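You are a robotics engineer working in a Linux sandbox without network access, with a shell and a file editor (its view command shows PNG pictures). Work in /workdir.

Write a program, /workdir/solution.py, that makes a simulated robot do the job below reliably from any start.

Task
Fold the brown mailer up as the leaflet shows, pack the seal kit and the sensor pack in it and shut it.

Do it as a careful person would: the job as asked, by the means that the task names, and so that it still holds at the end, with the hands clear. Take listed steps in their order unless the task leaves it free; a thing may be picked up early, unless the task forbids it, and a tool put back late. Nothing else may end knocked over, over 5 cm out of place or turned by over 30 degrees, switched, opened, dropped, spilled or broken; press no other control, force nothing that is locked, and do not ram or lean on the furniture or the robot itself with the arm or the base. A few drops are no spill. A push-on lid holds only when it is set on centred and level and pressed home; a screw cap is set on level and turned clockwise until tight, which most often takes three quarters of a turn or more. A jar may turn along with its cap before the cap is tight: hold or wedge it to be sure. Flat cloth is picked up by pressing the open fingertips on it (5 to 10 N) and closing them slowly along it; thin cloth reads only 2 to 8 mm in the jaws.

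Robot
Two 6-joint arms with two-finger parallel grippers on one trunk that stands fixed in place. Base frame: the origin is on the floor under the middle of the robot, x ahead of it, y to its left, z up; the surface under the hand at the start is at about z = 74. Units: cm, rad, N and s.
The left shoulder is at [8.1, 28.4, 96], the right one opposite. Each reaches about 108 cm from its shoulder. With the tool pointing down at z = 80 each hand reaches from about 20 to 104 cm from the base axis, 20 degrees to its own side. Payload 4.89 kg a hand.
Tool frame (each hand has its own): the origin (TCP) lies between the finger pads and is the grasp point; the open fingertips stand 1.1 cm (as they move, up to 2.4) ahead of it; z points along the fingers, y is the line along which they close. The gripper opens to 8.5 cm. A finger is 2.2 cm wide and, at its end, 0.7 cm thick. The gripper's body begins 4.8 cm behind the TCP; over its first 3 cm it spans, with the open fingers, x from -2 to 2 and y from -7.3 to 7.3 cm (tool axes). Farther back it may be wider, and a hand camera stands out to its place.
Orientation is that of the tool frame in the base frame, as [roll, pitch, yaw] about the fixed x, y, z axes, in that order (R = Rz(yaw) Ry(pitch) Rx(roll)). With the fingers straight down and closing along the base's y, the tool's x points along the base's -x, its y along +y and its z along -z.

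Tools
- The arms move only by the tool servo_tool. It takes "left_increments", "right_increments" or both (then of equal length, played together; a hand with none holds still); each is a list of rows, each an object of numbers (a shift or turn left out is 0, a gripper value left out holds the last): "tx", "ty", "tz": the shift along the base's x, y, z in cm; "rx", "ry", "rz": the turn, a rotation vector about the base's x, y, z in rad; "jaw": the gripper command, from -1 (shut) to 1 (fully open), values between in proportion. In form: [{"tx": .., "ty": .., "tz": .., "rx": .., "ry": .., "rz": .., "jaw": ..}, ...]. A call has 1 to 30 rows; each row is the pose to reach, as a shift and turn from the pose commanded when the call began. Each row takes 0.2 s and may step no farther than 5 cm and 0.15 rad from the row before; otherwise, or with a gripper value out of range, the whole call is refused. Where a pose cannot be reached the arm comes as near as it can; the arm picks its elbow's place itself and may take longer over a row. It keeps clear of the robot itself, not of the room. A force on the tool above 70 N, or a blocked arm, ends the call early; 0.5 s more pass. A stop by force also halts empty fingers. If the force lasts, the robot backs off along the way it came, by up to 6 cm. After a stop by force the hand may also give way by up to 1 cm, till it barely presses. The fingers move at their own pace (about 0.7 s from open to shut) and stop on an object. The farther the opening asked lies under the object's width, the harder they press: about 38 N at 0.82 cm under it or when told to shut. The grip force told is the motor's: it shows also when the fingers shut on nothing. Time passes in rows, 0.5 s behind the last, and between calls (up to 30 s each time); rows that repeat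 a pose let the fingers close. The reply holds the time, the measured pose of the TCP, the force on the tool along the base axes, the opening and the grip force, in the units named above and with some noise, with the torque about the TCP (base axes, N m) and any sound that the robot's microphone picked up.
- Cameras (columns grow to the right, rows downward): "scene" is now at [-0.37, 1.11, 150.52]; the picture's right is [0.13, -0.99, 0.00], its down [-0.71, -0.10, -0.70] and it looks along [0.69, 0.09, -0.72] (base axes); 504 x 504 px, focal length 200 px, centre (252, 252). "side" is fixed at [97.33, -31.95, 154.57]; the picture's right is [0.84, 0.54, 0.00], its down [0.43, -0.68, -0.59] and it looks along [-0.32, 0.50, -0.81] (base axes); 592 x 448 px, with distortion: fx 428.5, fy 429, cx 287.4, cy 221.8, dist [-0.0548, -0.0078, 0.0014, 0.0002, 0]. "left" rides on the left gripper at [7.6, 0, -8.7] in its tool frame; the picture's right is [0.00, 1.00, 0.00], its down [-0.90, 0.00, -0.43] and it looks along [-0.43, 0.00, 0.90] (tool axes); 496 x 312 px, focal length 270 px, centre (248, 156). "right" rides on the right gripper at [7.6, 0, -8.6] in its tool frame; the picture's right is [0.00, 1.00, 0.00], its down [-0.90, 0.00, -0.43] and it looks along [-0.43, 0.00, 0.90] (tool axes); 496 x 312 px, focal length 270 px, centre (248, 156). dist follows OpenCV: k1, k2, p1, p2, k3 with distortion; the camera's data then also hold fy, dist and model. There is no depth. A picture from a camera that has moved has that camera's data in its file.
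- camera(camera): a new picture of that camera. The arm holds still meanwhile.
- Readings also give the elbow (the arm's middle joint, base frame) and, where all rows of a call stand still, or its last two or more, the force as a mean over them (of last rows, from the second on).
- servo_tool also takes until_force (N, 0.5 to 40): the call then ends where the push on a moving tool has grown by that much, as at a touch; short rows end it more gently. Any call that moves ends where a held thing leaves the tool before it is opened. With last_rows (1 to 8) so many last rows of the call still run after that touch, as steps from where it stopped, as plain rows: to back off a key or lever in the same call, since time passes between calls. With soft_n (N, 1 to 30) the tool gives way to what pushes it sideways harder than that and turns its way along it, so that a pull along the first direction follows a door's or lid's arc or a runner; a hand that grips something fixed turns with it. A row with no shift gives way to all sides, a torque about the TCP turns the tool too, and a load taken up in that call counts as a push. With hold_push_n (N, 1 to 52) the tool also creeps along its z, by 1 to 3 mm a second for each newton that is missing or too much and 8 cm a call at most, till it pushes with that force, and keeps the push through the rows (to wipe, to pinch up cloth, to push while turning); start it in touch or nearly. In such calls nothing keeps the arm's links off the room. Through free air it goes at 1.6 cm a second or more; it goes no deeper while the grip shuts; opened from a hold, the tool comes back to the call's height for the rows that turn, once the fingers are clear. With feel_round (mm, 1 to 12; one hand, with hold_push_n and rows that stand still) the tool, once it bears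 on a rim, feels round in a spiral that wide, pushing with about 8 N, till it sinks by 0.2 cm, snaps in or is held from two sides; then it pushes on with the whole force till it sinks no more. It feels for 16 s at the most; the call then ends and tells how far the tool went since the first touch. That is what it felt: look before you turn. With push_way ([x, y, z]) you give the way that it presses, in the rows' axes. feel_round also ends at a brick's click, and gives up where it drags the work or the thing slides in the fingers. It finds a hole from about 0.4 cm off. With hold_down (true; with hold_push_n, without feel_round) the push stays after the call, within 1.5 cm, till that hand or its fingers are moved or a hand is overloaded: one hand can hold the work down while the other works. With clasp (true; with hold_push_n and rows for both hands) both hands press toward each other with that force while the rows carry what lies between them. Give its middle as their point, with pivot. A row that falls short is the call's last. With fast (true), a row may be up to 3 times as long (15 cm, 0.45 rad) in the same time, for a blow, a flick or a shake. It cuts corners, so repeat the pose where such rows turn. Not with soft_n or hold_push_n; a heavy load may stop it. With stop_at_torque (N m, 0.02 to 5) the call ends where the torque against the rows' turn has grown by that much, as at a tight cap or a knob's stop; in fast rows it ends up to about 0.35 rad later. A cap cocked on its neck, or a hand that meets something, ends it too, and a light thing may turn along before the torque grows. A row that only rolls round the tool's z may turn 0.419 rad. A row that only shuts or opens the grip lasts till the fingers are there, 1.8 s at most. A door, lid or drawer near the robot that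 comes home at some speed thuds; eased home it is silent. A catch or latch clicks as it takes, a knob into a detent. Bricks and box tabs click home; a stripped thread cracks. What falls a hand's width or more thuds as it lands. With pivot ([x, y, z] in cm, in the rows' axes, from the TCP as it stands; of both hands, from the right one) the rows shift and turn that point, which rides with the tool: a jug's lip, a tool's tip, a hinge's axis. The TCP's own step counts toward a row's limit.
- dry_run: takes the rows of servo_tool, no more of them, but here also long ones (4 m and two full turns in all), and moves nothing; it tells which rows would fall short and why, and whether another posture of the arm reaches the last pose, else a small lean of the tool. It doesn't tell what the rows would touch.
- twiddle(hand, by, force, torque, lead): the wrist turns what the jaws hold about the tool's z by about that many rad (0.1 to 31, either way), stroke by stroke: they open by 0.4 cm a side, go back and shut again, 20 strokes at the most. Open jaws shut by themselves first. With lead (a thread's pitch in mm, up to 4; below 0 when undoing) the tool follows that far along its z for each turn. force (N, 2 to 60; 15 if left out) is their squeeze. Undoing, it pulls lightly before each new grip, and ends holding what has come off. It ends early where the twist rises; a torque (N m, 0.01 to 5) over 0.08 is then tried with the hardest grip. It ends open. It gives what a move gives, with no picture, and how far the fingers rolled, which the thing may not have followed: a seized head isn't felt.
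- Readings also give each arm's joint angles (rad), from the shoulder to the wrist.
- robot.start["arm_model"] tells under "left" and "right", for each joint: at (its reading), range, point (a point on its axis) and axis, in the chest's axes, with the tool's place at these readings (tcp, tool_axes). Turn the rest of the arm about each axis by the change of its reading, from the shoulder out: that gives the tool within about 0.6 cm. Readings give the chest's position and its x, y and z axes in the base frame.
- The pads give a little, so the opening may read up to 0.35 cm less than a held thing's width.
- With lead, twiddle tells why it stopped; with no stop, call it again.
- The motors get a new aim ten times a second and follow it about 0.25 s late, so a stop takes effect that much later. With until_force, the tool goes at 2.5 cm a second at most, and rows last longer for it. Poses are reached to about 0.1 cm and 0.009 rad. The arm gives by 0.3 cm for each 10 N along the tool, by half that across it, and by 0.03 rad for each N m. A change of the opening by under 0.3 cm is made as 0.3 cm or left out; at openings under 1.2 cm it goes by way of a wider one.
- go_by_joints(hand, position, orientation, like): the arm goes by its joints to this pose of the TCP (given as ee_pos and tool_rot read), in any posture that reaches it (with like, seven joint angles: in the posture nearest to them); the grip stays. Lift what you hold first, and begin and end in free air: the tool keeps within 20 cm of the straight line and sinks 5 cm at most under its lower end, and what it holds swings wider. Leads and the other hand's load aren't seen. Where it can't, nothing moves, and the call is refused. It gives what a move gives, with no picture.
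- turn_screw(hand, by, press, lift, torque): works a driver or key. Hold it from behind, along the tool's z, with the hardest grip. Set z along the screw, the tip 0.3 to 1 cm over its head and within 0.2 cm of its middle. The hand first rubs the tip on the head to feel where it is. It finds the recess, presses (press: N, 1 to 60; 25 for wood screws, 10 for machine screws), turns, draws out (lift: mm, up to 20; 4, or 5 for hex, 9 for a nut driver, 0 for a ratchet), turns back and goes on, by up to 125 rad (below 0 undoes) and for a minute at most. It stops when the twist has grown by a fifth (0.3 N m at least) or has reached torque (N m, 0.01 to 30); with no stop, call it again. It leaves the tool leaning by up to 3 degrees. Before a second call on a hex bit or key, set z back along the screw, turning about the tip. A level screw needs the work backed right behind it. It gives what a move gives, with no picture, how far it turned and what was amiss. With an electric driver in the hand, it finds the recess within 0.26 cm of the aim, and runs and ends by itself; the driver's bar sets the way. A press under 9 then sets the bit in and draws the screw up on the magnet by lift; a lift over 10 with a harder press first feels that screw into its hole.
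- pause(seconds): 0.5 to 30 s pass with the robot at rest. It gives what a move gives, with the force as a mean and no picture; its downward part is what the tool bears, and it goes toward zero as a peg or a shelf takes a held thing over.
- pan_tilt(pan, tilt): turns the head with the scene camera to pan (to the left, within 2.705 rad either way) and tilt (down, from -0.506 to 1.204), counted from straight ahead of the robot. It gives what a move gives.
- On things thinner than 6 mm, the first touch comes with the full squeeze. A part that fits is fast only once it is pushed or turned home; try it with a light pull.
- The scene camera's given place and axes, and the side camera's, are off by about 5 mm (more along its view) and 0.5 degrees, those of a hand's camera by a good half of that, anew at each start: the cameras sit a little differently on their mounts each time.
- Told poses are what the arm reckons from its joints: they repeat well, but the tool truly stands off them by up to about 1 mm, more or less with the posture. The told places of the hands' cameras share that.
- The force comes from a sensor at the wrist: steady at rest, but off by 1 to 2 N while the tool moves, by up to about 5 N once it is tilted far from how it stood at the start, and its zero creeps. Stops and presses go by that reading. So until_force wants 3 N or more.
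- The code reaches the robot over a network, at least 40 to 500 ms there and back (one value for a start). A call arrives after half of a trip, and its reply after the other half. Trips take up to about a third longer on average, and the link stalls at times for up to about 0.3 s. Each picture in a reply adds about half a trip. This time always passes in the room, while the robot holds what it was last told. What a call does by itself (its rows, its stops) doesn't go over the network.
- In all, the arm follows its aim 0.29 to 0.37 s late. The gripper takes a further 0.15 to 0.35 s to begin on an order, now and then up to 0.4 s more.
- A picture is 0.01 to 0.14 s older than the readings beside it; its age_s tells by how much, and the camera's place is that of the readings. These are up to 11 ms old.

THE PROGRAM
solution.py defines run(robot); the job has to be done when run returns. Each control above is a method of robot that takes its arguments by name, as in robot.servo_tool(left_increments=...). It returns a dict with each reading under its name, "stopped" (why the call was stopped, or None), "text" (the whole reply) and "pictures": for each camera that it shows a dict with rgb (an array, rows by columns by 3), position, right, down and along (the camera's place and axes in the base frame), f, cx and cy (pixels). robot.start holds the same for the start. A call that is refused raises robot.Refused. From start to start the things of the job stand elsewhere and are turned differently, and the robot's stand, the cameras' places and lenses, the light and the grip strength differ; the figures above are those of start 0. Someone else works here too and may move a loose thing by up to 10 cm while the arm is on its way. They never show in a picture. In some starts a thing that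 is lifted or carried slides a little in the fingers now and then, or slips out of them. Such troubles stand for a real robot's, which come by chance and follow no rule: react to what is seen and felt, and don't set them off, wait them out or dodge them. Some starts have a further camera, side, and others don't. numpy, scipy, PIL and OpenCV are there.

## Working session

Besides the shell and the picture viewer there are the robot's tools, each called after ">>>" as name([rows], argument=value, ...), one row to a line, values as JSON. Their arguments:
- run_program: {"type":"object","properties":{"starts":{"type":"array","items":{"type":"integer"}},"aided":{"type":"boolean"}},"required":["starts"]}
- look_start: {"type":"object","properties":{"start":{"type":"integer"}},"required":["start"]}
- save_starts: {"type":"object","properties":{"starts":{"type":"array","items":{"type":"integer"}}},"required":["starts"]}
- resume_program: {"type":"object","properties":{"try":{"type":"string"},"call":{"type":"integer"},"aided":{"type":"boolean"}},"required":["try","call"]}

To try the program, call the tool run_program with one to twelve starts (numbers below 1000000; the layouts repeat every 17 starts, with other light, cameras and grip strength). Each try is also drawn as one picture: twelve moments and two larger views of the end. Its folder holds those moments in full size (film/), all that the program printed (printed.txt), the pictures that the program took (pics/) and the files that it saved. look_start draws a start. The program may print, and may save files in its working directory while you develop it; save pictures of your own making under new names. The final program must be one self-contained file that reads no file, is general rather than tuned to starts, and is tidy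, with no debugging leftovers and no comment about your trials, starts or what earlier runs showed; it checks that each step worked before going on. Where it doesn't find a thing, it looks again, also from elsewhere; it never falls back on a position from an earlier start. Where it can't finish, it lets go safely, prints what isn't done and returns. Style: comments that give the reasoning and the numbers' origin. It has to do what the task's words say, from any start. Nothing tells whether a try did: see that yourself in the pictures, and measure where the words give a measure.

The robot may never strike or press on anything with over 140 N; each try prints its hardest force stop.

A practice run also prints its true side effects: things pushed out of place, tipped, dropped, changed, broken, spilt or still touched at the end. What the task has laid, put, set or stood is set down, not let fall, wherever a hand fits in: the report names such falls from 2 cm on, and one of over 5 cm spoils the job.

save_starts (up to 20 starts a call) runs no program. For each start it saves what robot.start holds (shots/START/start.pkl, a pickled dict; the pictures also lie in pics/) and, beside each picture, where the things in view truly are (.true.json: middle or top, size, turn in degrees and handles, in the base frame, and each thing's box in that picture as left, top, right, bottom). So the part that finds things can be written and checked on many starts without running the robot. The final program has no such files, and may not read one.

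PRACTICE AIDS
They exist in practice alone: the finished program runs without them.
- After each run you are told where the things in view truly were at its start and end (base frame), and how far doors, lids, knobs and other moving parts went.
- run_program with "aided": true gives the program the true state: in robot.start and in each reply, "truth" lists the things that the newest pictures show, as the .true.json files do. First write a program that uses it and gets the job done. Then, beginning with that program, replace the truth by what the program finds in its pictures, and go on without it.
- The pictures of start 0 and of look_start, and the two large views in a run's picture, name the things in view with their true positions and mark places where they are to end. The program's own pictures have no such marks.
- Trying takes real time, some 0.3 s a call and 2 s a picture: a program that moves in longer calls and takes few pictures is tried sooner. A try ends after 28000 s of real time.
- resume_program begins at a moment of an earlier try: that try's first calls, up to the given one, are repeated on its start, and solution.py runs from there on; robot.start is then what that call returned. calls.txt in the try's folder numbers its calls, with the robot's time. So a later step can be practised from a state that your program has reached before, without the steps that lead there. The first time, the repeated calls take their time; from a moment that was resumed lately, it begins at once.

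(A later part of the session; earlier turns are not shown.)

```bash
cd /workdir && cat src/dev.py build.py t_full.py t.py; cat fake.py; ls runs | tail -20
```

```text
import pickle,builtins,sys
LOGF=[]
say=builtins.print
def print(*a,end='\n'): LOGF.append(' '.join(map(str,a))+end)
np.set_printoptions(suppress=True,linewidth=200)
SHORT={'front wall':'F','back wall':'B','lid':'Lid','tuck flap':'T'}
for a_,b_ in (('left','l'),('right','r')):
    SHORT.update({a_+' front ear':b_+'fe',a_+' back ear':b_+'be',a_+' outer wall':b_+'O',a_+' wall top':b_+'W',a_+' inner wall':b_+'I',a_+' lid wing':b_+'G'})
ORDER=['F','B','Lid','T','lG','rG','lfe','lbe','lO','lW','lI','rfe','rbe','rO','rW','rI']
class Spy:
    def __init__(s,robot): s.r=robot; s.start=robot.start; s.Refused=robot.Refused; s.n=0; s.last=robot.start; s.truth={}; s.fresh=set(); s.note(robot.start)
    def note(s,r):
        if 'truth' in r:
            s.fresh=set()
            for t in r['truth']:
                k=SHORT.get(t['name'][13:],t['name'])
                if k in s.truth and k not in ORDER and 'centre' in t and np.linalg.norm(np.array(t['centre'])-s.truth[k]['centre'])>1.5: print(s.n,'JUMP',k,s.truth[k]['centre'],s.truth[k]['yaw'],'->',t['centre'],t['yaw'],[np.round(r.get(h+'_ee_pos',0),0) for h in HANDS])
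                s.truth[k]=t; s.fresh.add(k)
    def __getattr__(s,name):
        def f(**kw):
            r=getattr(s.r,name)(**kw)
            s.n+=1; s.note(r)
            if 'left_ee_pos' in r: s.last=r
            if r.get('stopped') and 'as much as' not in r['stopped'] and 'held thing' not in r['stopped']: print(s.n,'STOP',r['stopped'][:130])
            for k,v in r.items():
                if 'out of reach' in k: print(s.n,'SHORT',k[:5],v[:110])
                if 'heard' in k: print(s.n,k,v)
            return r
        return f
SPY=None; JOB=None; KEPT=[]
def true_box():
    t=SPY.truth['brown mailer']; m=Frame(t['centre'][0],t['centre'][1],t['yaw'])
    loc={'lO':(-8.8,0),'rO':(8.8,0),'F':(0,-5.25),'B':(0,5.25)}
    num=den=0
    for k,p in loc.items():
        if k in SPY.fresh:
            q=m.local(SPY.truth[k]['pivot'])[:2]; num+=p[0]*q[1]-p[1]*q[0]; den+=p[0]**2+p[1]**2
    if den: m=Frame(*m.origin[:2],m.yaw+np.clip(np.degrees(num/den),-.5,.5))
    return m
def LOG(tag,hand=None):
    s=f'{SPY.n} {tag}'; box=JOB.eyes.box or Frame()
    if hand:
        a=JOB.arms; s+=f" {hand[0]}{box.local(a.tip(hand)).round(2)} F{(np.array(a.reply[hand+'_contact_force'])@box.R).round(1)} g{a.gap(hand):.2f}/{a.reply[hand+'_gripper_force']:.0f}"
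    T=SPY.truth
    if 'brown mailer' in T:
        t=T['brown mailer']
        s+=f" M{box.local(t['centre'])[:2].round(1)} {wrap(t['yaw']-box.yaw):.0f}"
        if t['tilt']: s+=f" tilt{t['tilt']}"
        s+=' '+' '.join(f"{k}{T[k]['now']:.0f}" for k in ORDER if k in T and abs(T[k]['now'])>=1.5)
    print(s)
LONG={v:k.replace(' wall top',' rim').replace(' wall','').replace('lid wing','wing').replace('tuck ','') for k,v in SHORT.items()}
BRIEF={v:k for k,v in LONG.items()}
def STATE():
    e=JOB.eyes; fr=lambda b:b and [round(float(v),2) for v in (*b.origin[:2],b.yaw)]
    return dict(casts={c:round(float(v),4) for c,v in e.casts.items()},mounts={c:m.round(3).tolist() for c,m in e.mounts.items()},folds={k:float(v) for k,v in e.folds.items()},box=fr(e.box),edge=e.edge,place=fr(JOB.place),
      places={n:(s.middle.round(2).tolist(),float(s.yaw)) for n,s in JOB.packer.places.items()},calibrated=e.calibrated)
def SET(job,casts,mounts,folds,box,edge,place,places,calibrated=True):
    e=job.eyes; e.casts=dict(casts); e.folds=dict(folds); e.box=Frame(*box); e.edge=edge; e.calibrated=calibrated; job.place=place and Frame(*place)
    job.packer.places={n:Sight(vec(*m),y,True,None) for n,(m,y) in places.items()}
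    for c,m in mounts.items(): e.mounts[c][:]=m
    for h in HANDS: job.arms.aim[h]=(*job.arms.measured(h),8.5 if job.arms.gap(h)>8.3 else job.arms.gap(h))
def hook(owner,name,after):
    g=globals(); f=g[name] if owner is None else getattr(owner,name)
    def w(*a,**k):
        r=f(*a,**k); after(r,*a,**k); return r
    if owner is None: g[name]=w
    else: setattr(owner,name,w)
def caller():
    f=sys._getframe(2); out=[]
    while f and len(out)<3:
        if f.f_code.co_name not in('w','move','move_both','travel_both','stay','act','repeat'): out.append(f.f_code.co_name)
        f=f.f_back
    return out
def _moved(r,arms,paths,*a,**k):
    c=caller()
    if len(paths)==1 and c[0] not in('settle','confirm','withdraw','calibrate','all_packed'): LOG('. '+'/'.join(c[:2][::-1])+('!' if r else ''),next(iter(paths)))
hook(Arms,'move_both',_moved)
def _picture(view,e,camera):
    a=JOB.arms
    KEPT.append(dict(n=SPY.n,camera=camera,picture=SPY.pic,hands={h:(*a.measured(h),a.gap(h)) for h in HANDS},cast=view.cast,mount=view.mount.copy(),folds=dict(e.folds),by=caller()[0],
        box=e.box and (*e.box.origin[:2],e.box.yaw),truth={k:{f:t.get(f) for f in ('centre','yaw','now','pivot','tilt')} for k,t in SPY.truth.items()},fresh=set(SPY.fresh)))
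hook(Eyes,'picture',_picture)
hook(View,'__init__',lambda r,v,picture,*a:setattr(SPY,'pic',picture))
def SEEN(tag,box,angles,share):
    s=f"{SPY.n} {tag} t{SPY.last['clock']:.0f} {box.origin[:2].round(1)} {box.yaw:.1f} q{share:.2f}"
    if 'brown mailer' in SPY.truth:
        t=true_box(); s+=f" err {t.local(box.origin)[:2].round(2)} {wrap(box.yaw-t.yaw):.1f}"
    print(s,' '.join(f"{BRIEF[k]}{v:.0f}"+(f"/{SPY.truth[BRIEF[k]]['now']:.0f}" if BRIEF[k] in SPY.truth else '') for k,v in angles.items()))
hook(None,'measure',lambda r,v,b,a,hinges,*x:SEEN('SEEN',r[0],{h:r[1][h] for h in hinges},r[2]))
hook(None,'fit',lambda r,*a:caller()[0]!='measure' and SEEN('FIT '+caller()[0],r[0],{},r[1]))
hook(None,'search',lambda r,*a:print(SPY.n,f'search {r[0]:.2f}'))
def _item(s,view,name,height):
    t=SPY.truth.get(name)
    if not s: return print(SPY.n,'ITEM',caller()[0],name,'not seen')
    print(SPY.n,'ITEM',caller()[0],name,s.middle[:2].round(1),round(s.yaw),s.whole,s.scale and round(s.scale,2),t and f"err {(s.middle[:2]-t['centre'][:2]).round(2)} {wrap(2*(s.yaw-t['yaw']))/2:.0f} z{t['centre'][2]}")
hook(None,'find_item',_item)
hook(Packer,'slide',lambda r,*a:print(SPY.n,'SLIDE',r.round(2)))
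hook(Packer,'all_packed',lambda r,p:print(SPY.n,'INSIDE',{n:(c[:,:2].min(0).round(1),c[:,:2].max(0).round(1)) for n,c in p.inside.items()}))
STATES={}
def STEPS(job,first=None,last=None):
    go=first is None
    for words,step in job.steps():
        go=go or first in words
        if not go: continue
        step(); LOG('== '+words); STATES[SPY.n]=STATE()
        if last and last in words: break
def run(robot):
    global SPY,JOB
    SPY=Spy(robot); JOB=Job(SPY)
    try: trial(JOB)
    except Trouble as e: print('TROUBLE',e)
    except Exception:
        import traceback; print(traceback.format_exc()); say(traceback.format_exc()[-400:])
    finally:
        say(''.join(l for l in LOGF if l.startswith('An attempt'))[:400]+''.join(LOGF[-1:])[:150]); open('log.txt','w').write(''.join(LOGF)); pickle.dump(KEPT,open('kept.pkl','wb')); open('states.txt','w').write(repr(STATES))
import sys,glob
parts=sorted(glob.glob('/workdir/src/[a-z]_*.py'))
s=''.join(open(p).read() for p in parts)
if len(sys.argv)>1: s+=open('/workdir/src/dev.py').read()+open(sys.argv[1]).read()
open('/workdir/solution.py','w').write(s)
compile(s,'solution.py','exec')
def trial(job): STEPS(job)

def trial(job):
    SET(job,**{'casts': {'scene': -0.361, 'left': -0.1959, 'right': -0.2661}, 'mounts': {'scene': [0.0, 0.0, 0.0, 0.0, 0.0, 0.0, 0.0], 'left': [-0.166, -0.407, 0.498, -0.1, -0.013, 0.171, 0.626], 'right': [0.009, 0.104, -0.14, -0.244, 0.147, -0.018, 0.503]}, 'folds': {'front': 82.0, 'back': 88.0, 'right front ear': 90.0, 'right back ear': 92.0, 'left front ear': 90.0, 'left back ear': 92.0, 'left outer': 90.0, 'left rim': 85.0, 'left inner': 95.0, 'right outer': 90.0, 'right rim': 85.0, 'right inner': 95.0, 'left wing': 100.0, 'right wing': 94.0}, 'box': [68.72, -2.62, -88.46], 'edge': 60.43147152800931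, 'place': [68.93, -3.0, -90.0], 'places': {}, 'calibrated': True})
    arms,eyes,f=job.arms,job.eyes,job.folder; hand='left'; out=-X
    eyes.confirm=lambda h:None
    for lean,at in ((27,0.3),(27,-0.1),(27,-0.45),(27,-0.7),(15,-0.1),(15,-0.45),(15,-0.7),(15,-0.9),(8,-0.7)):
        eyes.look(); print('##',lean,at)
        try:
            f.set_on(hand,(HALF_X + CARD / 2) * out + vec(0, -1.5, TOP), tool(out, out, lean), 4.0, (at, 0), TABLE + 14)
            f.pin(hand,30); arms.wait(15); LOG('held',hand); f.unpin()
        except Failed as e: print(e); job.free_hands()
"""Runs the job against a robot that only integrates poses; reports reach and clearance.  LAYOUT:EDGE[:dx,dy,dyaw]"""
import sys
from sim import *
import sim, kin, geo
G=sim.__dict__
def mk(edge,b0,items,off=(0,0,0),extra=None):
    st=geo.start(0); pose={h:[np.array(st[h+'_ee_pos']),Rotation.from_euler('xyz',st[h+'_tool_rot']).as_matrix(),8.5] for h in HANDS}
    q={h:kin.ARM[h].q0.copy() for h in HANDS}; log={}; 
    class Rb:
        start=st; t=0; n=0
        def reply(s,stop=None):
            r={'stopped':stop,'heard':'click'}
            for h,(p,R,g) in pose.items(): r.update({h+'_ee_pos':p,h+'_tool_rot':Rotation.from_matrix(R).as_euler('xyz'),h+'_finger_gap':g,h+'_contact_force':[0,0,0],h+'_gripper_force':20})
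            return r
        def pause(s,seconds): s.t+=seconds; return s.reply()
        def servo_tool(s,left_increments=None,right_increments=None,**o):
            inc={'left':left_increments,'right':right_increments}; n=len(left_increments or right_increments); p0={h:list(pose[h]) for h in HANDS}; s.t+=.2*n+.8; s.n+=1
            f=sys._getframe(); names=[]
            while f: names.append(f.f_code.co_name); f=f.f_back
            tag='/'.join([x for x in names if x not in('servo_tool','move','move_both','stay','mk','<module>','travel_both','travel','act','repeat','fold','set_on')][:3][::-1])
            if 'land' in names:
                h='left' if left_increments else 'right'; pose[h][0]=pose[h][0]-(.6 if 'get_under' in names else 1.1)*Z; return s.reply('as much as was asked')
            for k in range(n):
                for h in HANDS:
                    if inc[h]:
                        r=inc[h][k]; pose[h]=[p0[h][0]+[r['tx'],r['ty'],r['tz']],Rotation.from_rotvec([r['rx'],r['ry'],r['rz']]).as_matrix()@p0[h][1],(r['jaw']+1)*4.25]
                        q0=q[h]; q[h],e=kin.ARM[h].ik(pose[h][0],pose[h][1],q[h])
                        if e>.3: log.setdefault((tag,h+' reach'),[]).append(-e)
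                        if np.abs(q0-q[h]).max()>.5: log.setdefault((tag,h+' jump'),[]).append(-np.abs(q0-q[h]).max())
                if k%2==0 or k==n-1:
                    c=kin.clear(q['left'],q['right'],pose['left'][2]/4.25-1,pose['right'][2]/4.25-1)
                    if c[0]<3.5: log.setdefault((tag,f'{c[1]}/{c[2]}'),[]).append(c[0])
                    if {'travel_both','put_in','push_aside','approach'}&set(names) and job.eyes.box:
                        for h in HANDS:
                            if inc[h] and pose[h][0][2]<101:
                                for w in check(pose[h],job.eyes.folds,job.eyes.box,.45).split('; '):
                                    if w: log.setdefault((tag,h+' '+w.rsplit(' ',1)[0]),[]).append(float(w.split()[-1]))
            return s.reply()
    rb=Rb(); job=Job(rb); E=job.eyes; state={'box':Frame(*b0)}
    class V(str):
        def camera(s): return np.zeros(3),None
    E.picture=V
    def fm(): E.withdraw(*HANDS); E.edge=edge; E.box=state['box']
    E.find_mailer=fm
    G['fit']=lambda v,b,a,*x,**k:(b,1.); G['gauge']=lambda v,b,a,h,e:e
    dr=job.folder.drag
    def drag(g): dr(g); state['box']=g
    job.folder.drag=drag
    def fi(v,n,h):
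        if job.packer.held: return Sight(job.arms.tip(v)+1.15*Z,0,True,1.)
        return Sight(vec(*items[n][:2],h),items[n][2],True,1.)
    G['find_item']=fi
    job.packer.holds=job.arms.squeezes=lambda *a:True
    sd=job.packer.set_down
    def set_down(*a): h,n=job.packer.held; items[n]=(*job.arms.tip(h)[:2],E.box.yaw+90 if a else 0); sd(*a)
    job.packer.set_down=set_down
    pa=job.packer.push_aside
    def push(n): pa(n); items[n]=(*E.box.world(vec(4*np.sign(E.box.local(vec(*items[n][:2],0))[0]),.4,0))[:2],items[n][2])
    job.packer.push_aside=push
    job.arms.force=lambda h:np.zeros(3) if sys._getframe(1).f_locals.get('free') is None else 20*E.box.R@sys._getframe(1).f_locals['out']
    for w,s in job.steps():
        s()
        if 'ready' in w or 'turn' in w: E.box=Frame(E.box.origin[0]+off[0],E.box.origin[1]+off[1],E.box.yaw+off[2])
        if extra: extra(job,w)
    print(round(rb.t),rb.n)
    for k,v in log.items(): print('  ',*k,round(min(v),2),len(v))
if __name__=='__main__':
    for a in sys.argv[1:]:
        a=a.split(':'); T=geo.truth(int(a[0])); g=lambda n:(*T[n]['centre'][:2],T[n]['yaw'])
        mk(float(a[1]),g('brown mailer'),{n:g(n) for n in ITEMS},*([eval(a[2])] if a[2:] else []))
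030_start7
030_start8
030_start9
031_start6
032_start10
032_start6
032_start7
033_start7
034_start7
035_start7
036_start8
037_start8
038_start13
039_start102
039_start103
039_start104
039_start105
039_start107
039_start111
040_start107
```

```bash
cd /workdir && cat runs/040_start107/log.txt | cut -c1-120 | grep -v SEEN | head -70; grep -n "" runs/039_start107/log.txt | sed -n '/pack the seal/,$p' | cut -c1-170 | tail -75
```

```text
## 27 0.3
4 . approach/travel l[-11.82  -1.5   13.47] F[ 1.4  0.1 -1.6] g4.05/0 M[-0. -0.] 0 F90 B89 Lid-2 lG99 rG96 lfe89 lbe89 l
5 . set_on/approach l[-8.66 -1.49  7.28] F[ 1.2  0.4 -1.8] g4.05/0 M[-0. -0.] 0 F90 B89 Lid-2 lG99 rG96 lfe89 lbe89 lO90
6 . set_on/land! l[-8.71 -1.48  5.91] F[ 1.2  0.5 -1.3] g4.05/0 M[-0. -0.] 0 F90 B89 Lid-2 lG99 rG96 lfe89 lbe89 lO90 lW
7 . pin/press l[-8.71 -1.37  5.75] F[-0.6 -3.5 26.9] g4.08/5 M[ 0.1 -0. ] 0 F90 B89 lG99 rG96 lfe90 lbe90 lO90 lW83 lI96
8 held l[-8.7  -1.36  5.72] F[-0.4 -4.3 29.8] g4.20/7 M[ 0.1 -0. ] 0 F90 B89 lG99 rG96 lfe90 lbe90 lO90 lW83 lI96 rfe89 
10 . unpin/release l[-8.73 -1.67  8.72] F[ 1.2  0.8 -2.1] g3.93/0 M[ 0.1 -0. ] 0 F90 B89 lG99 rG96 lfe89 lbe89 lO90 lW83
## 27 -0.1
15 . approach/travel l[-12.19  -1.53  13.41] F[ 1.2  0.9 -1.4] g4.00/0 M[-0.  -0.1] 0 F90 B89 lG99 rG96 lfe89 lbe89 lO90
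16 . set_on/approach l[-8.99 -1.55  7.12] F[ 1.   0.9 -1.6] g4.00/0 M[-0.  -0.1] 0 F90 B89 lG99 rG96 lfe89 lbe89 lO90 lW
17 . set_on/land! l[-9.01 -1.5   5.77] F[ 1.1  0.7 -0.8] g4.00/0 M[-0.  -0.1] 0 F90 B89 lG99 rG96 lfe89 lbe89 lO90 lW83 
18 . pin/press l[-9.   -1.35  5.58] F[-3.2 -2.6 30.2] g3.93/10 M[ 0.1 -0. ] 0 F90 B89 lG99 rG96 lfe90 lbe90 lO90 lW83 lI
19 held l[-9.05 -1.33  5.52] F[-2.3 -1.3 30.1] g4.17/8 M[ 0.1 -0. ] 0 F90 B89 lG99 rG96 lfe90 lbe90 lO90 lW83 lI96 rfe89
21 . unpin/release l[-9.   -1.69  8.56] F[ 1.1  0.9 -2.2] g3.96/0 M[ 0.3 -0.1] 0 F90 B89 lG99 rG96 lfe89 lbe89 lO90 lW83
## 27 -0.45
26 . approach/travel l[-12.55  -1.47  13.12] F[ 1.2  0.7 -1.5] g4.05/0 M[ 0.1 -0.1] -0 F90 B89 lG99 rG96 lfe89 lbe89 lO9
27 . set_on/approach l[-9.35 -1.51  6.88] F[ 1.7  0.6 -1.5] g4.05/0 M[ 0.1 -0.1] -0 F90 B89 lG99 rG96 lfe89 lbe89 lO90 l
28 . set_on/land! l[-9.32 -1.44  5.56] F[ 0.8  0.6 -1. ] g4.05/0 M[ 0.1 -0.1] -0 F90 B89 lG99 rG96 lfe89 lbe89 lO90 lW83
29 . pin/press l[-9.38 -1.27  5.36] F[ 0.2 -2.2 26.4] g3.96/6 M[ 0.1 -0.1] -0 F90 B89 lG99 rG96 lfe90 lbe90 lO90 lW83 lI
30 held l[-9.37 -1.24  5.36] F[-1.  -2.6 29.1] g4.00/7 M[ 0.1 -0.1] -0 F90 B90 lG99 rG96 lfe90 lbe90 lO90 lW83 lI96 rfe8
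32 . unpin/release l[-9.4  -1.54  8.36] F[ 1.3  0.3 -1.9] g4.05/0 M[ 0.2 -0.1] -0 F90 B90 lG99 rG96 lfe89 lbe89 lO90 lW8
## 27 -0.7
37 . approach/travel l[-12.69  -1.56  12.89] F[ 1.1 -0.1 -1.6] g3.96/0 M[ 0.  -0.1] 0 F90 B90 lG99 rG96 lfe89 lbe89 lO90
38 . set_on/approach l[-9.51 -1.54  6.66] F[ 1.   0.5 -1.3] g3.96/0 M[ 0.  -0.1] 0 F90 B90 lG99 rG96 lfe89 lbe89 lO90 lW
39 . set_on/land! l[-9.56 -1.51  5.47] F[ 1.5  0.1 -1. ] g3.96/0 M[ 0.  -0.1] 0 F90 B90 lG99 rG96 lfe89 lbe89 lO90 lW83 
40 . pin/press l[-9.48 -1.45  5.38] F[ 0.3 -4.  30.2] g4.17/6 M[ 0.  -0.1] 0 F90 B90 lG99 rG96 lfe90 lbe90 lO90 lW83 lI9
41 held l[-9.49 -1.43  5.38] F[ 0.7 -3.5 29.8] g4.17/7 M[ 0.  -0.1] 0 F90 B90 lG99 rG96 lfe90 lbe90 lO90 lW83 lI96 rfe89
43 . unpin/release l[-9.44 -1.77  8.34] F[ 1.5  0.6 -2.3] g3.96/0 M[ 0.  -0.1] 0 F90 B90 lG99 rG96 lfe89 lbe89 lO90 lW83
## 15 -0.1
48 . approach/travel l[-10.87  -1.51  13.73] F[ 1.  -0.3 -0.5] g4.05/0 M[-0.  -0.1] 0 F90 B90 lG99 rG96 lfe89 lbe89 lO90
49 . set_on/approach l[-9.02 -1.5   7.04] F[ 1.1  0.3 -0.9] g4.05/0 M[-0.  -0.1] 0 F90 B90 lG99 rG96 lfe89 lbe89 lO90 lW
50 . set_on/land! l[-9.04 -1.48  5.8 ] F[0.7 0.2 0.2] g4.05/0 M[-0.  -0.1] 0 F90 B90 lG99 rG96 lfe89 lbe89 lO90 lW83 lI9
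51 . pin/press l[-8.98 -1.44  5.72] F[ 1.  -5.8 30.6] g4.11/9 M[-0.  -0.1] 0 F90 B90 lG99 rG96 lfe90 lbe90 lO90 lW83 lI9
52 held l[-8.96 -1.38  5.72] F[ 1.  -4.5 30.3] g4.11/7 M[-0.  0.] 0 F90 B90 lG99 rG96 lfe90 lbe90 lO90 lW83 lI96 rfe89 r
54 . unpin/release l[-8.97 -1.75  8.67] F[ 0.8  0.1 -1.5] g4.05/0 M[ 0.1 -0.3] 1 F90 B90 lG99 rG96 lfe89 lbe89 lO90 lW83
## 15 -0.45
59 . approach/travel l[-11.23  -1.49  13.57] F[ 1.1  0.2 -0.5] g4.00/0 M[ 0. -0.] -0 F90 B90 lG99 rG96 lfe89 lbe89 lO90 
60 . set_on/approach l[-9.39 -1.56  6.84] F[ 0.9 -0.3 -0.3] g4.00/0 M[ 0. -0.] -0 F90 B90 lG99 rG96 lfe89 lbe89 lO90 lW8
61 . set_on/land! l[-9.44 -1.51  5.7 ] F[ 0.4 -0.2  0.4] g4.00/0 M[ 0. -0.] -0 F90 B90 lG99 rG96 lfe89 lbe89 lO90 lW83 l
62 . pin/press l[-9.33 -1.39  5.64] F[-2.  -6.2 30.4] g3.93/8 M[ 0. -0.] -0 F90 B90 lG99 rG96 lfe90 lbe90 lO90 lW83 lI96
63 held l[-9.32 -1.37  5.63] F[-1.8 -5.1 30. ] g3.88/8 M[ 0. -0.] -0 F90 B90 lG99 rG96 lfe90 lbe90 lO90 lW83 lI96 rfe89 
65 . unpin/release l[-9.38 -1.69  8.62] F[ 0.8  0.2 -1.5] g4.00/0 M[ 0. -0.] -0 F90 B90 lG99 rG96 lfe89 lbe89 lO90 lW83 
## 15 -0.7
70 . approach/travel l[-11.42  -1.51  13.5 ] F[ 0.7  0.3 -1.2] g4.05/0 M[-0.  -0.1] -0 F90 B90 lG99 rG96 lfe89 lbe89 lO9
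71 . set_on/approach l[-9.58 -1.5   6.72] F[ 1.  -0.3 -0.4] g4.05/0 M[-0.  -0.1] -0 F90 B90 lG99 rG96 lfe89 lbe89 lO90 l
72 . set_on/land! l[-9.6  -1.47  5.67] F[ 0.7  0.5 -0.2] g4.05/0 M[-0.  -0.1] -0 F90 B90 lG99 rG96 lfe89 lbe89 lO90 lW83
73 . pin/press l[-9.56 -1.4   5.48] F[ 1.2 -2.6 23.1] g5.41/9 M[-0.  -0.1] -0 F90 B90 lG99 rG96 lfe90 lbe90 lO90 lW83 lI
74 held l[-9.52 -1.39  5.57] F[-1.6 -4.5 29.8] g3.93/7 M[ 0.1 -0.1] -0 F90 B90 lG99 rG96 lfe90 lbe90 lO90 lW83 lI96 rfe8
76 . unpin/release l[-9.51 -1.77  8.21] F[ 0.7  0.3 -1. ] g4.00/0 M[ 0.1 -0.1] 1 F90 B90 lG99 rG96 lfe89 lbe89 lO90 lW83
## 15 -0.9
81 . approach/travel l[-11.64  -1.42  13.36] F[ 0.6  0.4 -1. ] g4.00/0 M[ 0.  -0.1] 0 F90 B90 lG99 rG96 lfe89 lbe89 lO90
82 . set_on/approach l[-9.8  -1.43  6.67] F[ 0.6 -0.1 -1.1] g4.00/0 M[ 0.  -0.1] 0 F90 B90 lG99 rG96 lfe89 lbe89 lO90 lW
83 . set_on/land! l[-9.83 -1.41  5.59] F[ 1.   0.2 -0.3] g4.00/0 M[ 0.  -0.1] 0 F90 B90 lG99 rG96 lfe89 lbe89 lO90 lW83 
84 . pin/press l[-9.69 -1.34  5.49] F[-0.3 -4.8 30.3] g4.11/7 M[ 0.  -0.1] 0 F90 B90 lG99 rG96 lfe90 lbe90 lO90 lW83 lI9
85 held l[-9.79 -1.33  5.38] F[-0.8 -4.  28. ] g4.08/6 M[ 0.  -0.1] 0 F90 B90 lG99 rG96 lfe90 lbe90 lO90 lW83 lI96 rfe89
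87 . unpin/release l[-9.69 -1.62  8.5 ] F[ 0.7 -0.  -1.8] g3.88/0 M[ 0.  -0.1] 0 F90 B90 lG99 rG96 lfe89 lbe89 lO90 lW83
## 8 -0.7
92 . approach/travel l[-10.64  -1.51  13.67] F[ 0.6 -0.1 -0.9] g4.00/0 M[-0. -0.] 0 F90 B90 lG99 rG96 lfe89 lbe89 lO90 l
93 . set_on/approach l[-9.64 -1.52  6.75] F[ 0.6 -0.1 -0.8] g4.00/0 M[-0. -0.] 0 F90 B90 lG99 rG96 lfe89 lbe89 lO90 lW83
94 . set_on/land! l[-9.63 -1.51  5.76] F[ 0.1 -0.6 -0.3] g4.00/0 M[-0. -0.] 0 F90 B90 lG99 rG96 lfe89 lbe89 lO90 lW83 lI
95 . pin/press l[-9.51 -1.42  5.68] F[-0.7 -5.3 30.2] g4.11/8 M[-0. -0.] 0 F90 B90 lG99 rG96 lfe90 lbe90 lO90 lW83 lI96 
96 held l[-9.51 -1.4   5.68] F[-0.7 -4.6 29.9] g4.11/8 M[-0. -0.] 0 F90 B90 lG99 rG96 lfe90 lbe90 lO90 lW83 lI96 rfe89 r
98 . unpin/release l[-9.53 -1.77  8.66] F[ 0.5 -0.3 -0.9] g3.88/0 M[ 0.1 -0.1] 0 F90 B90 lG99 rG96 lfe89 lbe89 lO90 lW83
363:441 == fold the right wing M[-0. -0.] 0 F90 B89 Lid-2 lG99 rG96 lfe89 lbe89 lO90 lW83 lI96 rfe89 rbe89 rO90 rW84 rI95
364:442 . approach/travel l[-12.5   -0.77  13.13] F[ 1.2 -0.  -1.9] g4.05/0 M[-0. -0.] 0 F90 B89 Lid-2 lG99 rG96 lfe89 lbe89 lO90 lW83 lI96 rfe89 rbe89 rO90 rW84 rI95
365:443 . set_on/approach l[-9.35 -0.83  6.91] F[ 0.8  0.6 -2. ] g4.05/0 M[-0. -0.] 0 F90 B89 Lid-2 lG99 rG96 lfe89 lbe89 lO90 lW83 lI96 rfe89 rbe89 rO90 rW84 rI95
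366:444 . set_on/land! l[-9.4  -0.74  5.56] F[ 0.9  0.5 -1.5] g4.05/0 M[-0. -0.] 0 F90 B89 Lid-2 lG99 rG96 lfe89 lbe89 lO90 lW83 lI96 rfe89 rbe89 rO90 rW84 rI95
367:446 FIT confirm t1275 [68.7 -2.5] -89.1 q1.00 err [-0.08  0.02] -1.0 
368:447 . pin/press l[-9.41 -0.5   5.36] F[-1.7  1.1 24.6] g4.08/7 M[-0. -0.] 0 F90 B89 lG99 rG96 lfe90 lbe90 lO90 lW83 lI96 rfe89 rbe89 rO90 rW84 rI95
369:448 . approach/travel r[ 1.    5.79 22.35] F[ 0.5 -1.2 -0.7] g7.00/0 M[-0. -0.] 0 F90 B89 lG99 rG96 lfe90 lbe90 lO90 lW83 lI96 rfe89 rbe89 rO90 rW84 rI95
370:450 . crease_flap/approach r[ 0.99  5.66 17.44] F[ 0.4 -1.  -0.5] g7.00/0 M[ 0.7 -0. ] 0 F90 B90 lG99 rG96 lfe89 lbe89 lO90 lW83 lI96 rfe89 rbe89 rO90 rW84 rI95
371:451 . fold/crease_flap r[ 0.99  5.64 16.58] F[ 1.1 -0.8 -0.3] g0.27/30 M[ 0.7 -0. ] 0 F90 B90 Lid-2 lG99 rG96 lfe89 lbe89 lO90 lW83 lI96 rfe89 rbe89 rO90 rW84 rI95
372:452 JUMP brown mailer [68.7, -3.3, 74.1] -88.0 -> [74.9, -3.2, 74.3] -88.0 [array([68.,  8., 78.]), array([73., -4., 90.])]
373:452 JUMP seal kit [68.8, 1.0, 75.1] -178.0 -> [74.5, 1.1, 75.2] -178.0 [array([68.,  8., 78.]), array([73., -4., 90.])]
374:452 JUMP sensor pack [69.1, -5.4, 75.1] 1.0 -> [74.8, -5.2, 75.2] 1.0 [array([68.,  8., 78.]), array([73., -4., 90.])]
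375:452 . fold/crease_flap r[ 1.06  6.72 15.62] F[ 2.  -1.2 -1.5] g0.27/31 M[0.7 6.2] 0 tilt2 F90 B91 Lid18 T61 lG99 rG96 lfe89 lbe90 lO90 lW83 lI96 rfe89 rbe89 rO90 rW84
376:454 JUMP brown mailer [75.0, -3.1, 74.3] -88.0 -> [72.9, -3.2, 74.5] -89.0 [array([68.,  8., 78.]), array([73., -4., 93.])]
377:454 JUMP seal kit [74.5, 1.2, 75.2] -178.0 -> [72.2, 1.2, 75.4] -178.0 [array([68.,  8., 78.]), array([73., -4., 93.])]
378:454 JUMP sensor pack [74.8, -5.2, 75.2] 1.0 -> [72.5, -5.2, 75.5] 1.0 [array([68.,  8., 78.]), array([73., -4., 93.])]
379:454 . fold/crease_flap r[ 1.    5.71 16.92] F[ 1.8  0.5 -1.5] g0.27/30 M[0.7 4.2] -1 tilt4 F90 B91 Lid9 T26 lG99 rG96 lfe90 lbe90 lO90 lW83 lI96 rfe89 rbe89 rO90 rW84
380:455 . fold/crease_flap r[ 1.    5.59 17.12] F[ 1.1  0.1 -1.4] g4.00/0 M[0.7 4.2] -1 F90 B91 Lid7 T28 lG99 rG96 lfe90 lbe90 lO90 lW83 lI96 rfe89 rbe89 rO90 rW84 rI95
381:456 . fold/crease_flap r[ 1.01  1.75 21.6 ] F[ 1.2 -0.  -2.2] g4.00/0 M[0.7 4.2] -1 F90 B91 Lid7 T28 lG99 rG96 lfe90 lbe90 lO90 lW83 lI96 rfe89 rbe89 rO90 rW84 rI95
382:457 . unpin/release l[-9.35 -1.08  5.52] F[ 0.8  0.6 -2.4] g4.05/0 M[0.7 4.2] -1 F90 B91 Lid7 T28 lG99 rG96 lfe90 lbe90 lO90 lW83 lI96 rfe89 rbe89 rO90 rW84 rI95
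383:461 SEEN t1312 [73.  -3.2] -88.7 q0.99 err [-0.03  0.1 ] -0.0 T38/28 B94/91
384:461 == crease the flap M[ 0.  -0.1] -0 F90 B91 Lid7 T28 lG99 rG96 lfe90 lbe90 lO90 lW83 lI96 rfe89 rbe89 rO90 rW84 rI95
385:463 . approach/travel l[-5.85 -5.3   8.13] F[ 1.4  0.9 -1.7] g2.99/0 M[ 0.  -0.1] -0 F90 B91 Lid7 T28 lG99 rG96 lfe90 lbe90 lO90 lW83 lI96 rfe89 rbe89 rO90 rW84 rI95
386:464 . carry/approach l[-3.01 -5.26  2.84] F[ 1.   0.3 -2.1] g2.99/0 M[-0.1  0.5] -3 F90 B90 Lid6 T28 lG111 rG96 lfe89 lbe90 lO90 lW83 lI96 rfe89 rbe89 rO90 rW84 rI95
387:465 . bring_to_place/carry l[-2.96 -5.25  2.77] F[ 1.9  0.7 -1.1] g0.32/31 M[-0.4  0. ] -0 F90 B89 Lid3 T28 lG113 rG96 lfe90 lbe89 lO90 lW83 lI96 rfe90 rbe89 rO90 rW8
388:466 JUMP brown mailer [73.0, -2.8, 74.2] -89.0 -> [68.9, -2.6, 74.2] -90.0 [array([64.,  1., 79.]), array([ 65., -36., 106.])]
389:466 JUMP seal kit [72.4, 1.6, 75.1] -178.0 -> [68.4, 1.8, 75.2] -179.0 [array([64.,  1., 79.]), array([ 65., -36., 106.])]
390:466 JUMP sensor pack [72.8, -4.9, 75.1] 1.0 -> [68.6, -4.6, 75.2] 0.0 [array([64.,  1., 79.]), array([ 65., -36., 106.])]
391:466 . bring_to_place/carry l[-3.37 -9.26  2.93] F[ 1.5  0.4 -1.7] g0.27/31 M[-0.7 -4.1] -1 tilt1 F90 B89 Lid3 T28 lG112 rG96 lfe90 lbe89 lO90 lW83 lI96 rfe89 rbe89 rO
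392:467 . bring_to_place/carry l[-3.06 -5.29  3.02] F[ 1.6  0.4 -1.3] g2.99/0 M[-0.6  0.4] -2 F90 B89 Lid3 T28 lG106 rG96 lfe89 lbe89 lO90 lW83 lI96 rfe89 rbe89 rO90 rW84
393:468 . bring_to_place/carry l[-6.36 -5.25  9.15] F[ 1.2  0.9 -2.3] g2.99/0 M[-0.6  0.5] -3 F90 B89 Lid4 T28 lG98 rG96 lfe89 lbe89 lO90 lW83 lI96 rfe89 rbe89 rO90 rW84 
394:471 SEEN t1339 [69.5 -2.3] -93.1 q1.00 err [-0.07  0.09] -0.2 B90/89
395:472 . approach/travel l[-12.55  -0.76  13.03] F[ 1.5  0.3 -1.8] g4.05/0 M[ 0.1 -0.1] 0 F90 B89 Lid4 T28 lG98 rG96 lfe89 lbe89 lO90 lW83 lI96 rfe89 rbe89 rO90 rW84 rI9
396:473 . set_on/approach l[-9.35 -0.76  6.84] F[ 0.9  0.2 -1.6] g4.05/0 M[ 0.1 -0.1] 0 F90 B89 Lid4 T28 lG98 rG96 lfe89 lbe89 lO90 lW83 lI96 rfe89 rbe89 rO90 rW84 rI95
397:474 . set_on/land! l[-9.35 -0.77  5.56] F[ 1.4  0.6 -1. ] g4.05/0 M[ 0.1 -0.1] 0 F90 B89 Lid4 T28 lG98 rG96 lfe89 lbe89 lO90 lW83 lI96 rfe89 rbe89 rO90 rW84 rI95
398:476 FIT confirm t1354 [69.5 -2.2] -93.7 q0.96 err [-0.22  0.08] -0.7 
399:477 . pin/press l[-9.33 -0.66  5.45] F[ 0.7 -2.5 28. ] g4.17/6 M[ 0.1 -0.1] 0 F90 B89 Lid4 T28 lG98 rG96 lfe90 lbe90 lO90 lW83 lI96 rfe89 rbe89 rO90 rW84 rI95
400:478 . shut_lid/travel r[ 0.08  8.19 19.11] F[ 0.6 -1.1 -0.3] g4.00/0 M[ 0.1 -0.1] 0 F90 B89 Lid4 T28 lG98 rG96 lfe90 lbe90 lO90 lW83 lI96 rfe89 rbe89 rO90 rW84 rI95
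401:480 . fold/shut_lid r[ 0.04 -2.43  7.4 ] F[ 1.1 -1.1  0.3] g4.00/0 M[ 0.1 -0.1] 0 F90 B91 Lid86 T32 lG98 rG96 lfe90 lbe90 lO90 lW83 lI96 rfe89 rbe89 rO90 rW84 rI95
402:481 . fold/shut_lid r[ 0.05 -2.49  7.24] F[1.4 0.8 0.2] g3.96/0 M[ 0.1 -0.1] 0 F90 B91 Lid86 T31 lG98 rG96 lfe90 lbe90 lO90 lW83 lI96 rfe89 rbe89 rO90 rW84 rI95
403:482 . fold/shut_lid r[ 0.07 -2.76  7.08] F[ 0.5 -0.7  0.1] g3.96/0 M[ 0.1 -0.1] 0 F90 B91 Lid86 T31 lG98 rG96 lfe90 lbe90 lO90 lW83 lI96 rfe90 rbe89 rO90 rW84 rI95
404:483 . fold/shut_lid r[ 0.   -2.89  7.02] F[ 1.2 -0.1  0.5] g3.96/0 M[ 0.1 -0.1] 0 F90 B91 Lid85 T31 lG98 rG96 lfe90 lbe90 lO90 lW83 lI96 rfe90 rbe89 rO90 rW84 rI95
405:484 . fold/shut_lid r[ 0.01 -3.08  6.72] F[ 0.9 -0.6  0.1] g4.00/0 M[ 0.1 -0.1] 0 F90 B91 Lid84 T31 lG98 rG96 lfe90 lbe90 lO90 lW83 lI96 rfe90 rbe89 rO90 rW84 rI95
406:485 . fold/shut_lid r[ 0.06 -3.16  6.58] F[ 0.9 -1.2  0.1] g4.00/0 M[ 0.1 -0.1] 0 F90 B91 Lid84 T31 lG98 rG96 lfe90 lbe90 lO90 lW83 lI96 rfe90 rbe89 rO90 rW84 rI95
407:486 . fold/shut_lid r[ 0.03 -3.21  6.26] F[ 0.9 -0.7  0.9] g4.00/0 M[ 0.1 -0.1] 0 F90 B91 Lid86 T31 lG98 rG96 lfe90 lbe90 lO90 lW83 lI96 rfe90 rbe89 rO90 rW84 rI95
408:487 . fold/shut_lid! r[ 0.04 -3.15  6.07] F[ 1.1 -2.4  1.9] g4.00/1 M[ 0.1 -0.1] 0 F90 B91 Lid87 T27 lG98 rG96 lfe90 lbe90 lO90 lW83 lI96 rfe90 rbe89 rO90 rW84 rI95
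409:489 . shut_lid/move_by r[ 0.12 -3.16 11.06] F[ 0.8 -0.9 -0.6] g4.00/0 M[ 0.1 -0.1] 0 F90 B91 Lid59 T27 lG98 rG96 lfe90 lbe90 lO90 lW83 lI96 rfe90 rbe89 rO90 rW84 rI95
410:491 . unpin/release l[-9.31 -0.94  8.4 ] F[ 1.3  0.1 -2. ] g3.88/0 M[ 0.1 -0.1] 0 F90 B91 Lid59 T27 lG98 rG96 lfe89 lbe90 lO90 lW83 lI96 rfe90 rbe89 rO90 rW84 rI95
411:495 SEEN t1417 [69.4 -2.4] -92.9 q1.00 err [-0.03  0.03] 0.0 Lid54/54 T28/27 B90/91
412:496 . approach/travel l[-12.48  -0.79  13.13] F[ 1.2  0.2 -1.6] g4.05/0 M[ 0. -0.] -0 F90 B91 Lid54 T27 lG98 rG96 lfe89 lbe90 lO90 lW83 lI96 rfe89 rbe89 rO90 rW84 rI9
413:497 . set_on/approach l[-9.31 -0.81  6.89] F[ 1.4  0.8 -1.1] g4.05/0 M[ 0. -0.] -0 F90 B91 Lid54 T27 lG98 rG96 lfe89 lbe90 lO90 lW83 lI96 rfe89 rbe89 rO90 rW84 rI95
414:498 . set_on/land! l[-9.33 -0.76  5.57] F[ 0.3  0.7 -0.4] g4.05/0 M[ 0. -0.] -0 F90 B91 Lid54 T27 lG98 rG96 lfe90 lbe90 lO90 lW83 lI96 rfe89 rbe89 rO90 rW84 rI95
415:500 FIT confirm t1433 [69.4 -2.3] -92.9 q0.99 err [-0.13  0.  ] 0.0 
416:501 . pin/press l[-9.41 -0.71  5.37] F[-1.1 -4.7 27.2] g3.96/6 M[0.1 0.1] -0 F90 B91 Lid53 T27 lG98 rG96 lfe90 lbe90 lO90 lW83 lI96 rfe89 rbe89 rO90 rW84 rI95
417:502 . approach/travel r[ 1.1  -9.47 12.53] F[ 1.4 -0.3 -2. ] g7.04/0 M[0.1 0.1] -0 F90 B91 Lid53 T27 lG98 rG96 lfe90 lbe90 lO90 lW83 lI96 rfe89 rbe89 rO90 rW84 rI95
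418:503 . crease_flap/approach r[ 1.   -4.57 11.89] F[ 1.7 -0.4 -2.2] g7.04/0 M[0.1 0.1] -0 F90 B91 Lid53 T27 lG98 rG96 lfe90 lbe90 lO90 lW83 lI96 rfe89 rbe89 rO90 rW84 r
419:504 . shut_lid/crease_flap r[ 0.99 -3.73 11.73] F[ 1.1 -0.6 -2.3] g0.27/30 M[0.1 0.1] -0 F90 B91 Lid53 T28 lG98 rG96 lfe90 lbe90 lO90 lW83 lI96 rfe89 rbe89 rO90 rW84 
420:505 . shut_lid/crease_flap r[ 1.16  6.81 15.85] F[ 6.  -3.4 -0.7] g0.32/31 M[ 0.3 -0.1] -2 tilt1 F90 B88 Lid-11 T95 lG98 rG96 lfe90 lbe90 lO90 lW83 lI96 rfe89 rbe89 r
421:507 . shut_lid/crease_flap r[ 1.01  5.69 16.65] F[ -1.5  -1.3 -13.1] g0.32/31 M[ 0.3 -0. ] -2 tilt2 F90 B88 Lid-3 T45 lG98 rG96 lfe90 lbe90 lO90 lW83 lI96 rfe89 rbe89
422:508 . shut_lid/crease_flap r[ 0.98  5.51 16.86] F[ 1.8 -0.1 -1.6] g4.00/0 M[0.4 0.1] -2 F90 B89 Lid4 T44 lG98 rG96 lfe90 lbe90 lO90 lW83 lI96 rfe89 rbe89 rO90 rW84 rI
423:509 . shut_lid/crease_flap r[ 1.02  1.76 21.56] F[ 1.5 -0.2 -1.8] g4.00/0 M[0.4 0.1] -2 F90 B89 Lid4 T42 lG98 rG96 lfe90 lbe90 lO90 lW83 lI96 rfe89 rbe89 rO90 rW84 rI
424:510 . shut_lid/travel r[ 0.04  8.29 19.11] F[ 0.5 -1.1 -0.4] g4.00/0 M[0.4 0.1] -2 F90 B89 Lid4 T42 lG98 rG96 lfe90 lbe90 lO90 lW83 lI96 rfe89 rbe89 rO90 rW84 rI95
425:512 . fold/shut_lid r[ 0.03 -2.6   7.41] F[ 2.9 -6.4  1.4] g4.08/3 M[0.4 0.2] -1 F90 B87 Lid79 T97 lG98 rG96 lfe90 lbe89 lO90 lW83 lI96 rfe89 rbe89 rO90 rW84 rI95
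426:513 . fold/shut_lid r[ 0.02 -2.63  7.3 ] F[ 2.4 -2.9  0.2] g4.05/2 M[0.4 0.3] -1 F90 B87 Lid79 T97 lG98 rG96 lfe90 lbe89 lO90 lW83 lI96 rfe89 rbe89 rO90 rW84 rI95
427:514 . fold/shut_lid r[ 0.06 -2.73  7.13] F[ 0.9 -1.1 -0.9] g4.00/0 M[0.4 0.3] -1 F90 B87 Lid77 T98 lG98 rG96 lfe90 lbe89 lO90 lW83 lI96 rfe89 rbe89 rO90 rW84 rI95
428:515 . fold/shut_lid r[ 0.04 -2.84  7.  ] F[ 1.4 -1.1 -0.9] g4.00/0 M[0.4 0.3] -1 F90 B89 Lid77 T99 lG98 rG96 lfe90 lbe90 lO90 lW83 lI96 rfe89 rbe89 rO90 rW84 rI95
429:516 . fold/shut_lid r[ 0.01 -3.03  6.84] F[ 0.5 -0.7  1.1] g4.00/1 M[0.4 0.3] -1 F90 B90 Lid79 T98 lG98 rG96 lfe90 lbe90 lO90 lW83 lI96 rfe89 rbe89 rO90 rW84 rI95
430:517 . fold/shut_lid r[ 0.01 -3.06  6.76] F[-0.3 -1.4  3.6] g4.00/0 M[0.4 0.3] -1 F90 B90 Lid82 T97 lG98 rG96 lfe90 lbe90 lO90 lW83 lI96 rfe89 rbe89 rO90 rW84 rI95
431:518 . fold/shut_lid r[ 0.01 -3.    6.67] F[-0.3 -0.5  8. ] g4.05/1 M[0.4 0.3] -1 F90 B90 Lid82 T97 lG98 rG96 lfe90 lbe90 lO90 lW83 lI96 rfe89 rbe89 rO90 rW84 rI95
432:519 . fold/shut_lid! r[ 0.07 -2.69  6.61] F[ 2.  -1.8  5.4] g3.96/2 M[0.5 0.4] -0 F90 B90 Lid82 T97 lG100 rG96 lfe90 lbe90 lO90 lW83 lI96 rfe89 rbe89 rO90 rW84 rI95
433:521 . shut_lid/move_by r[ 0.01 -2.81 11.31] F[ 1.1 -1.6 -0.9] g3.88/0 M[0.6 0.4] -0 F90 B90 Lid85 T94 lG99 rG96 lfe90 lbe90 lO90 lW83 lI96 rfe89 rbe89 rO90 rW84 rI95
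434:522 . unpin/release l[-9.34 -1.13  5.56] F[ 1.3  0.1 -2.2] g4.00/0 M[0.7 0.4] -0 F90 B90 Lid85 T94 lG99 rG96 lfe90 lbe90 lO90 lW83 lI96 rfe89 rbe89 rO90 rW84 rI95
435:526 SEEN t1523 [69.9 -3. ] -92.8 q1.00 err [-0.12  0.11] -0.2 Lid90/85 T102/94 B88/90
436:526 == shut the lid M[ 0.1 -0.1] -0 F90 B90 Lid85 T94 lG99 rG96 lfe90 lbe90 lO90 lW83 lI96 rfe89 rbe90 rO90 rW84 rI95
437:527 == take the hands away M[ 0.1 -0.1] -0 F90 B90 Lid85 T94 lG99 rG96 lfe90 lbe90 lO90 lW83 lI96 rfe89 rbe90 rO90 rW84 rI95
```

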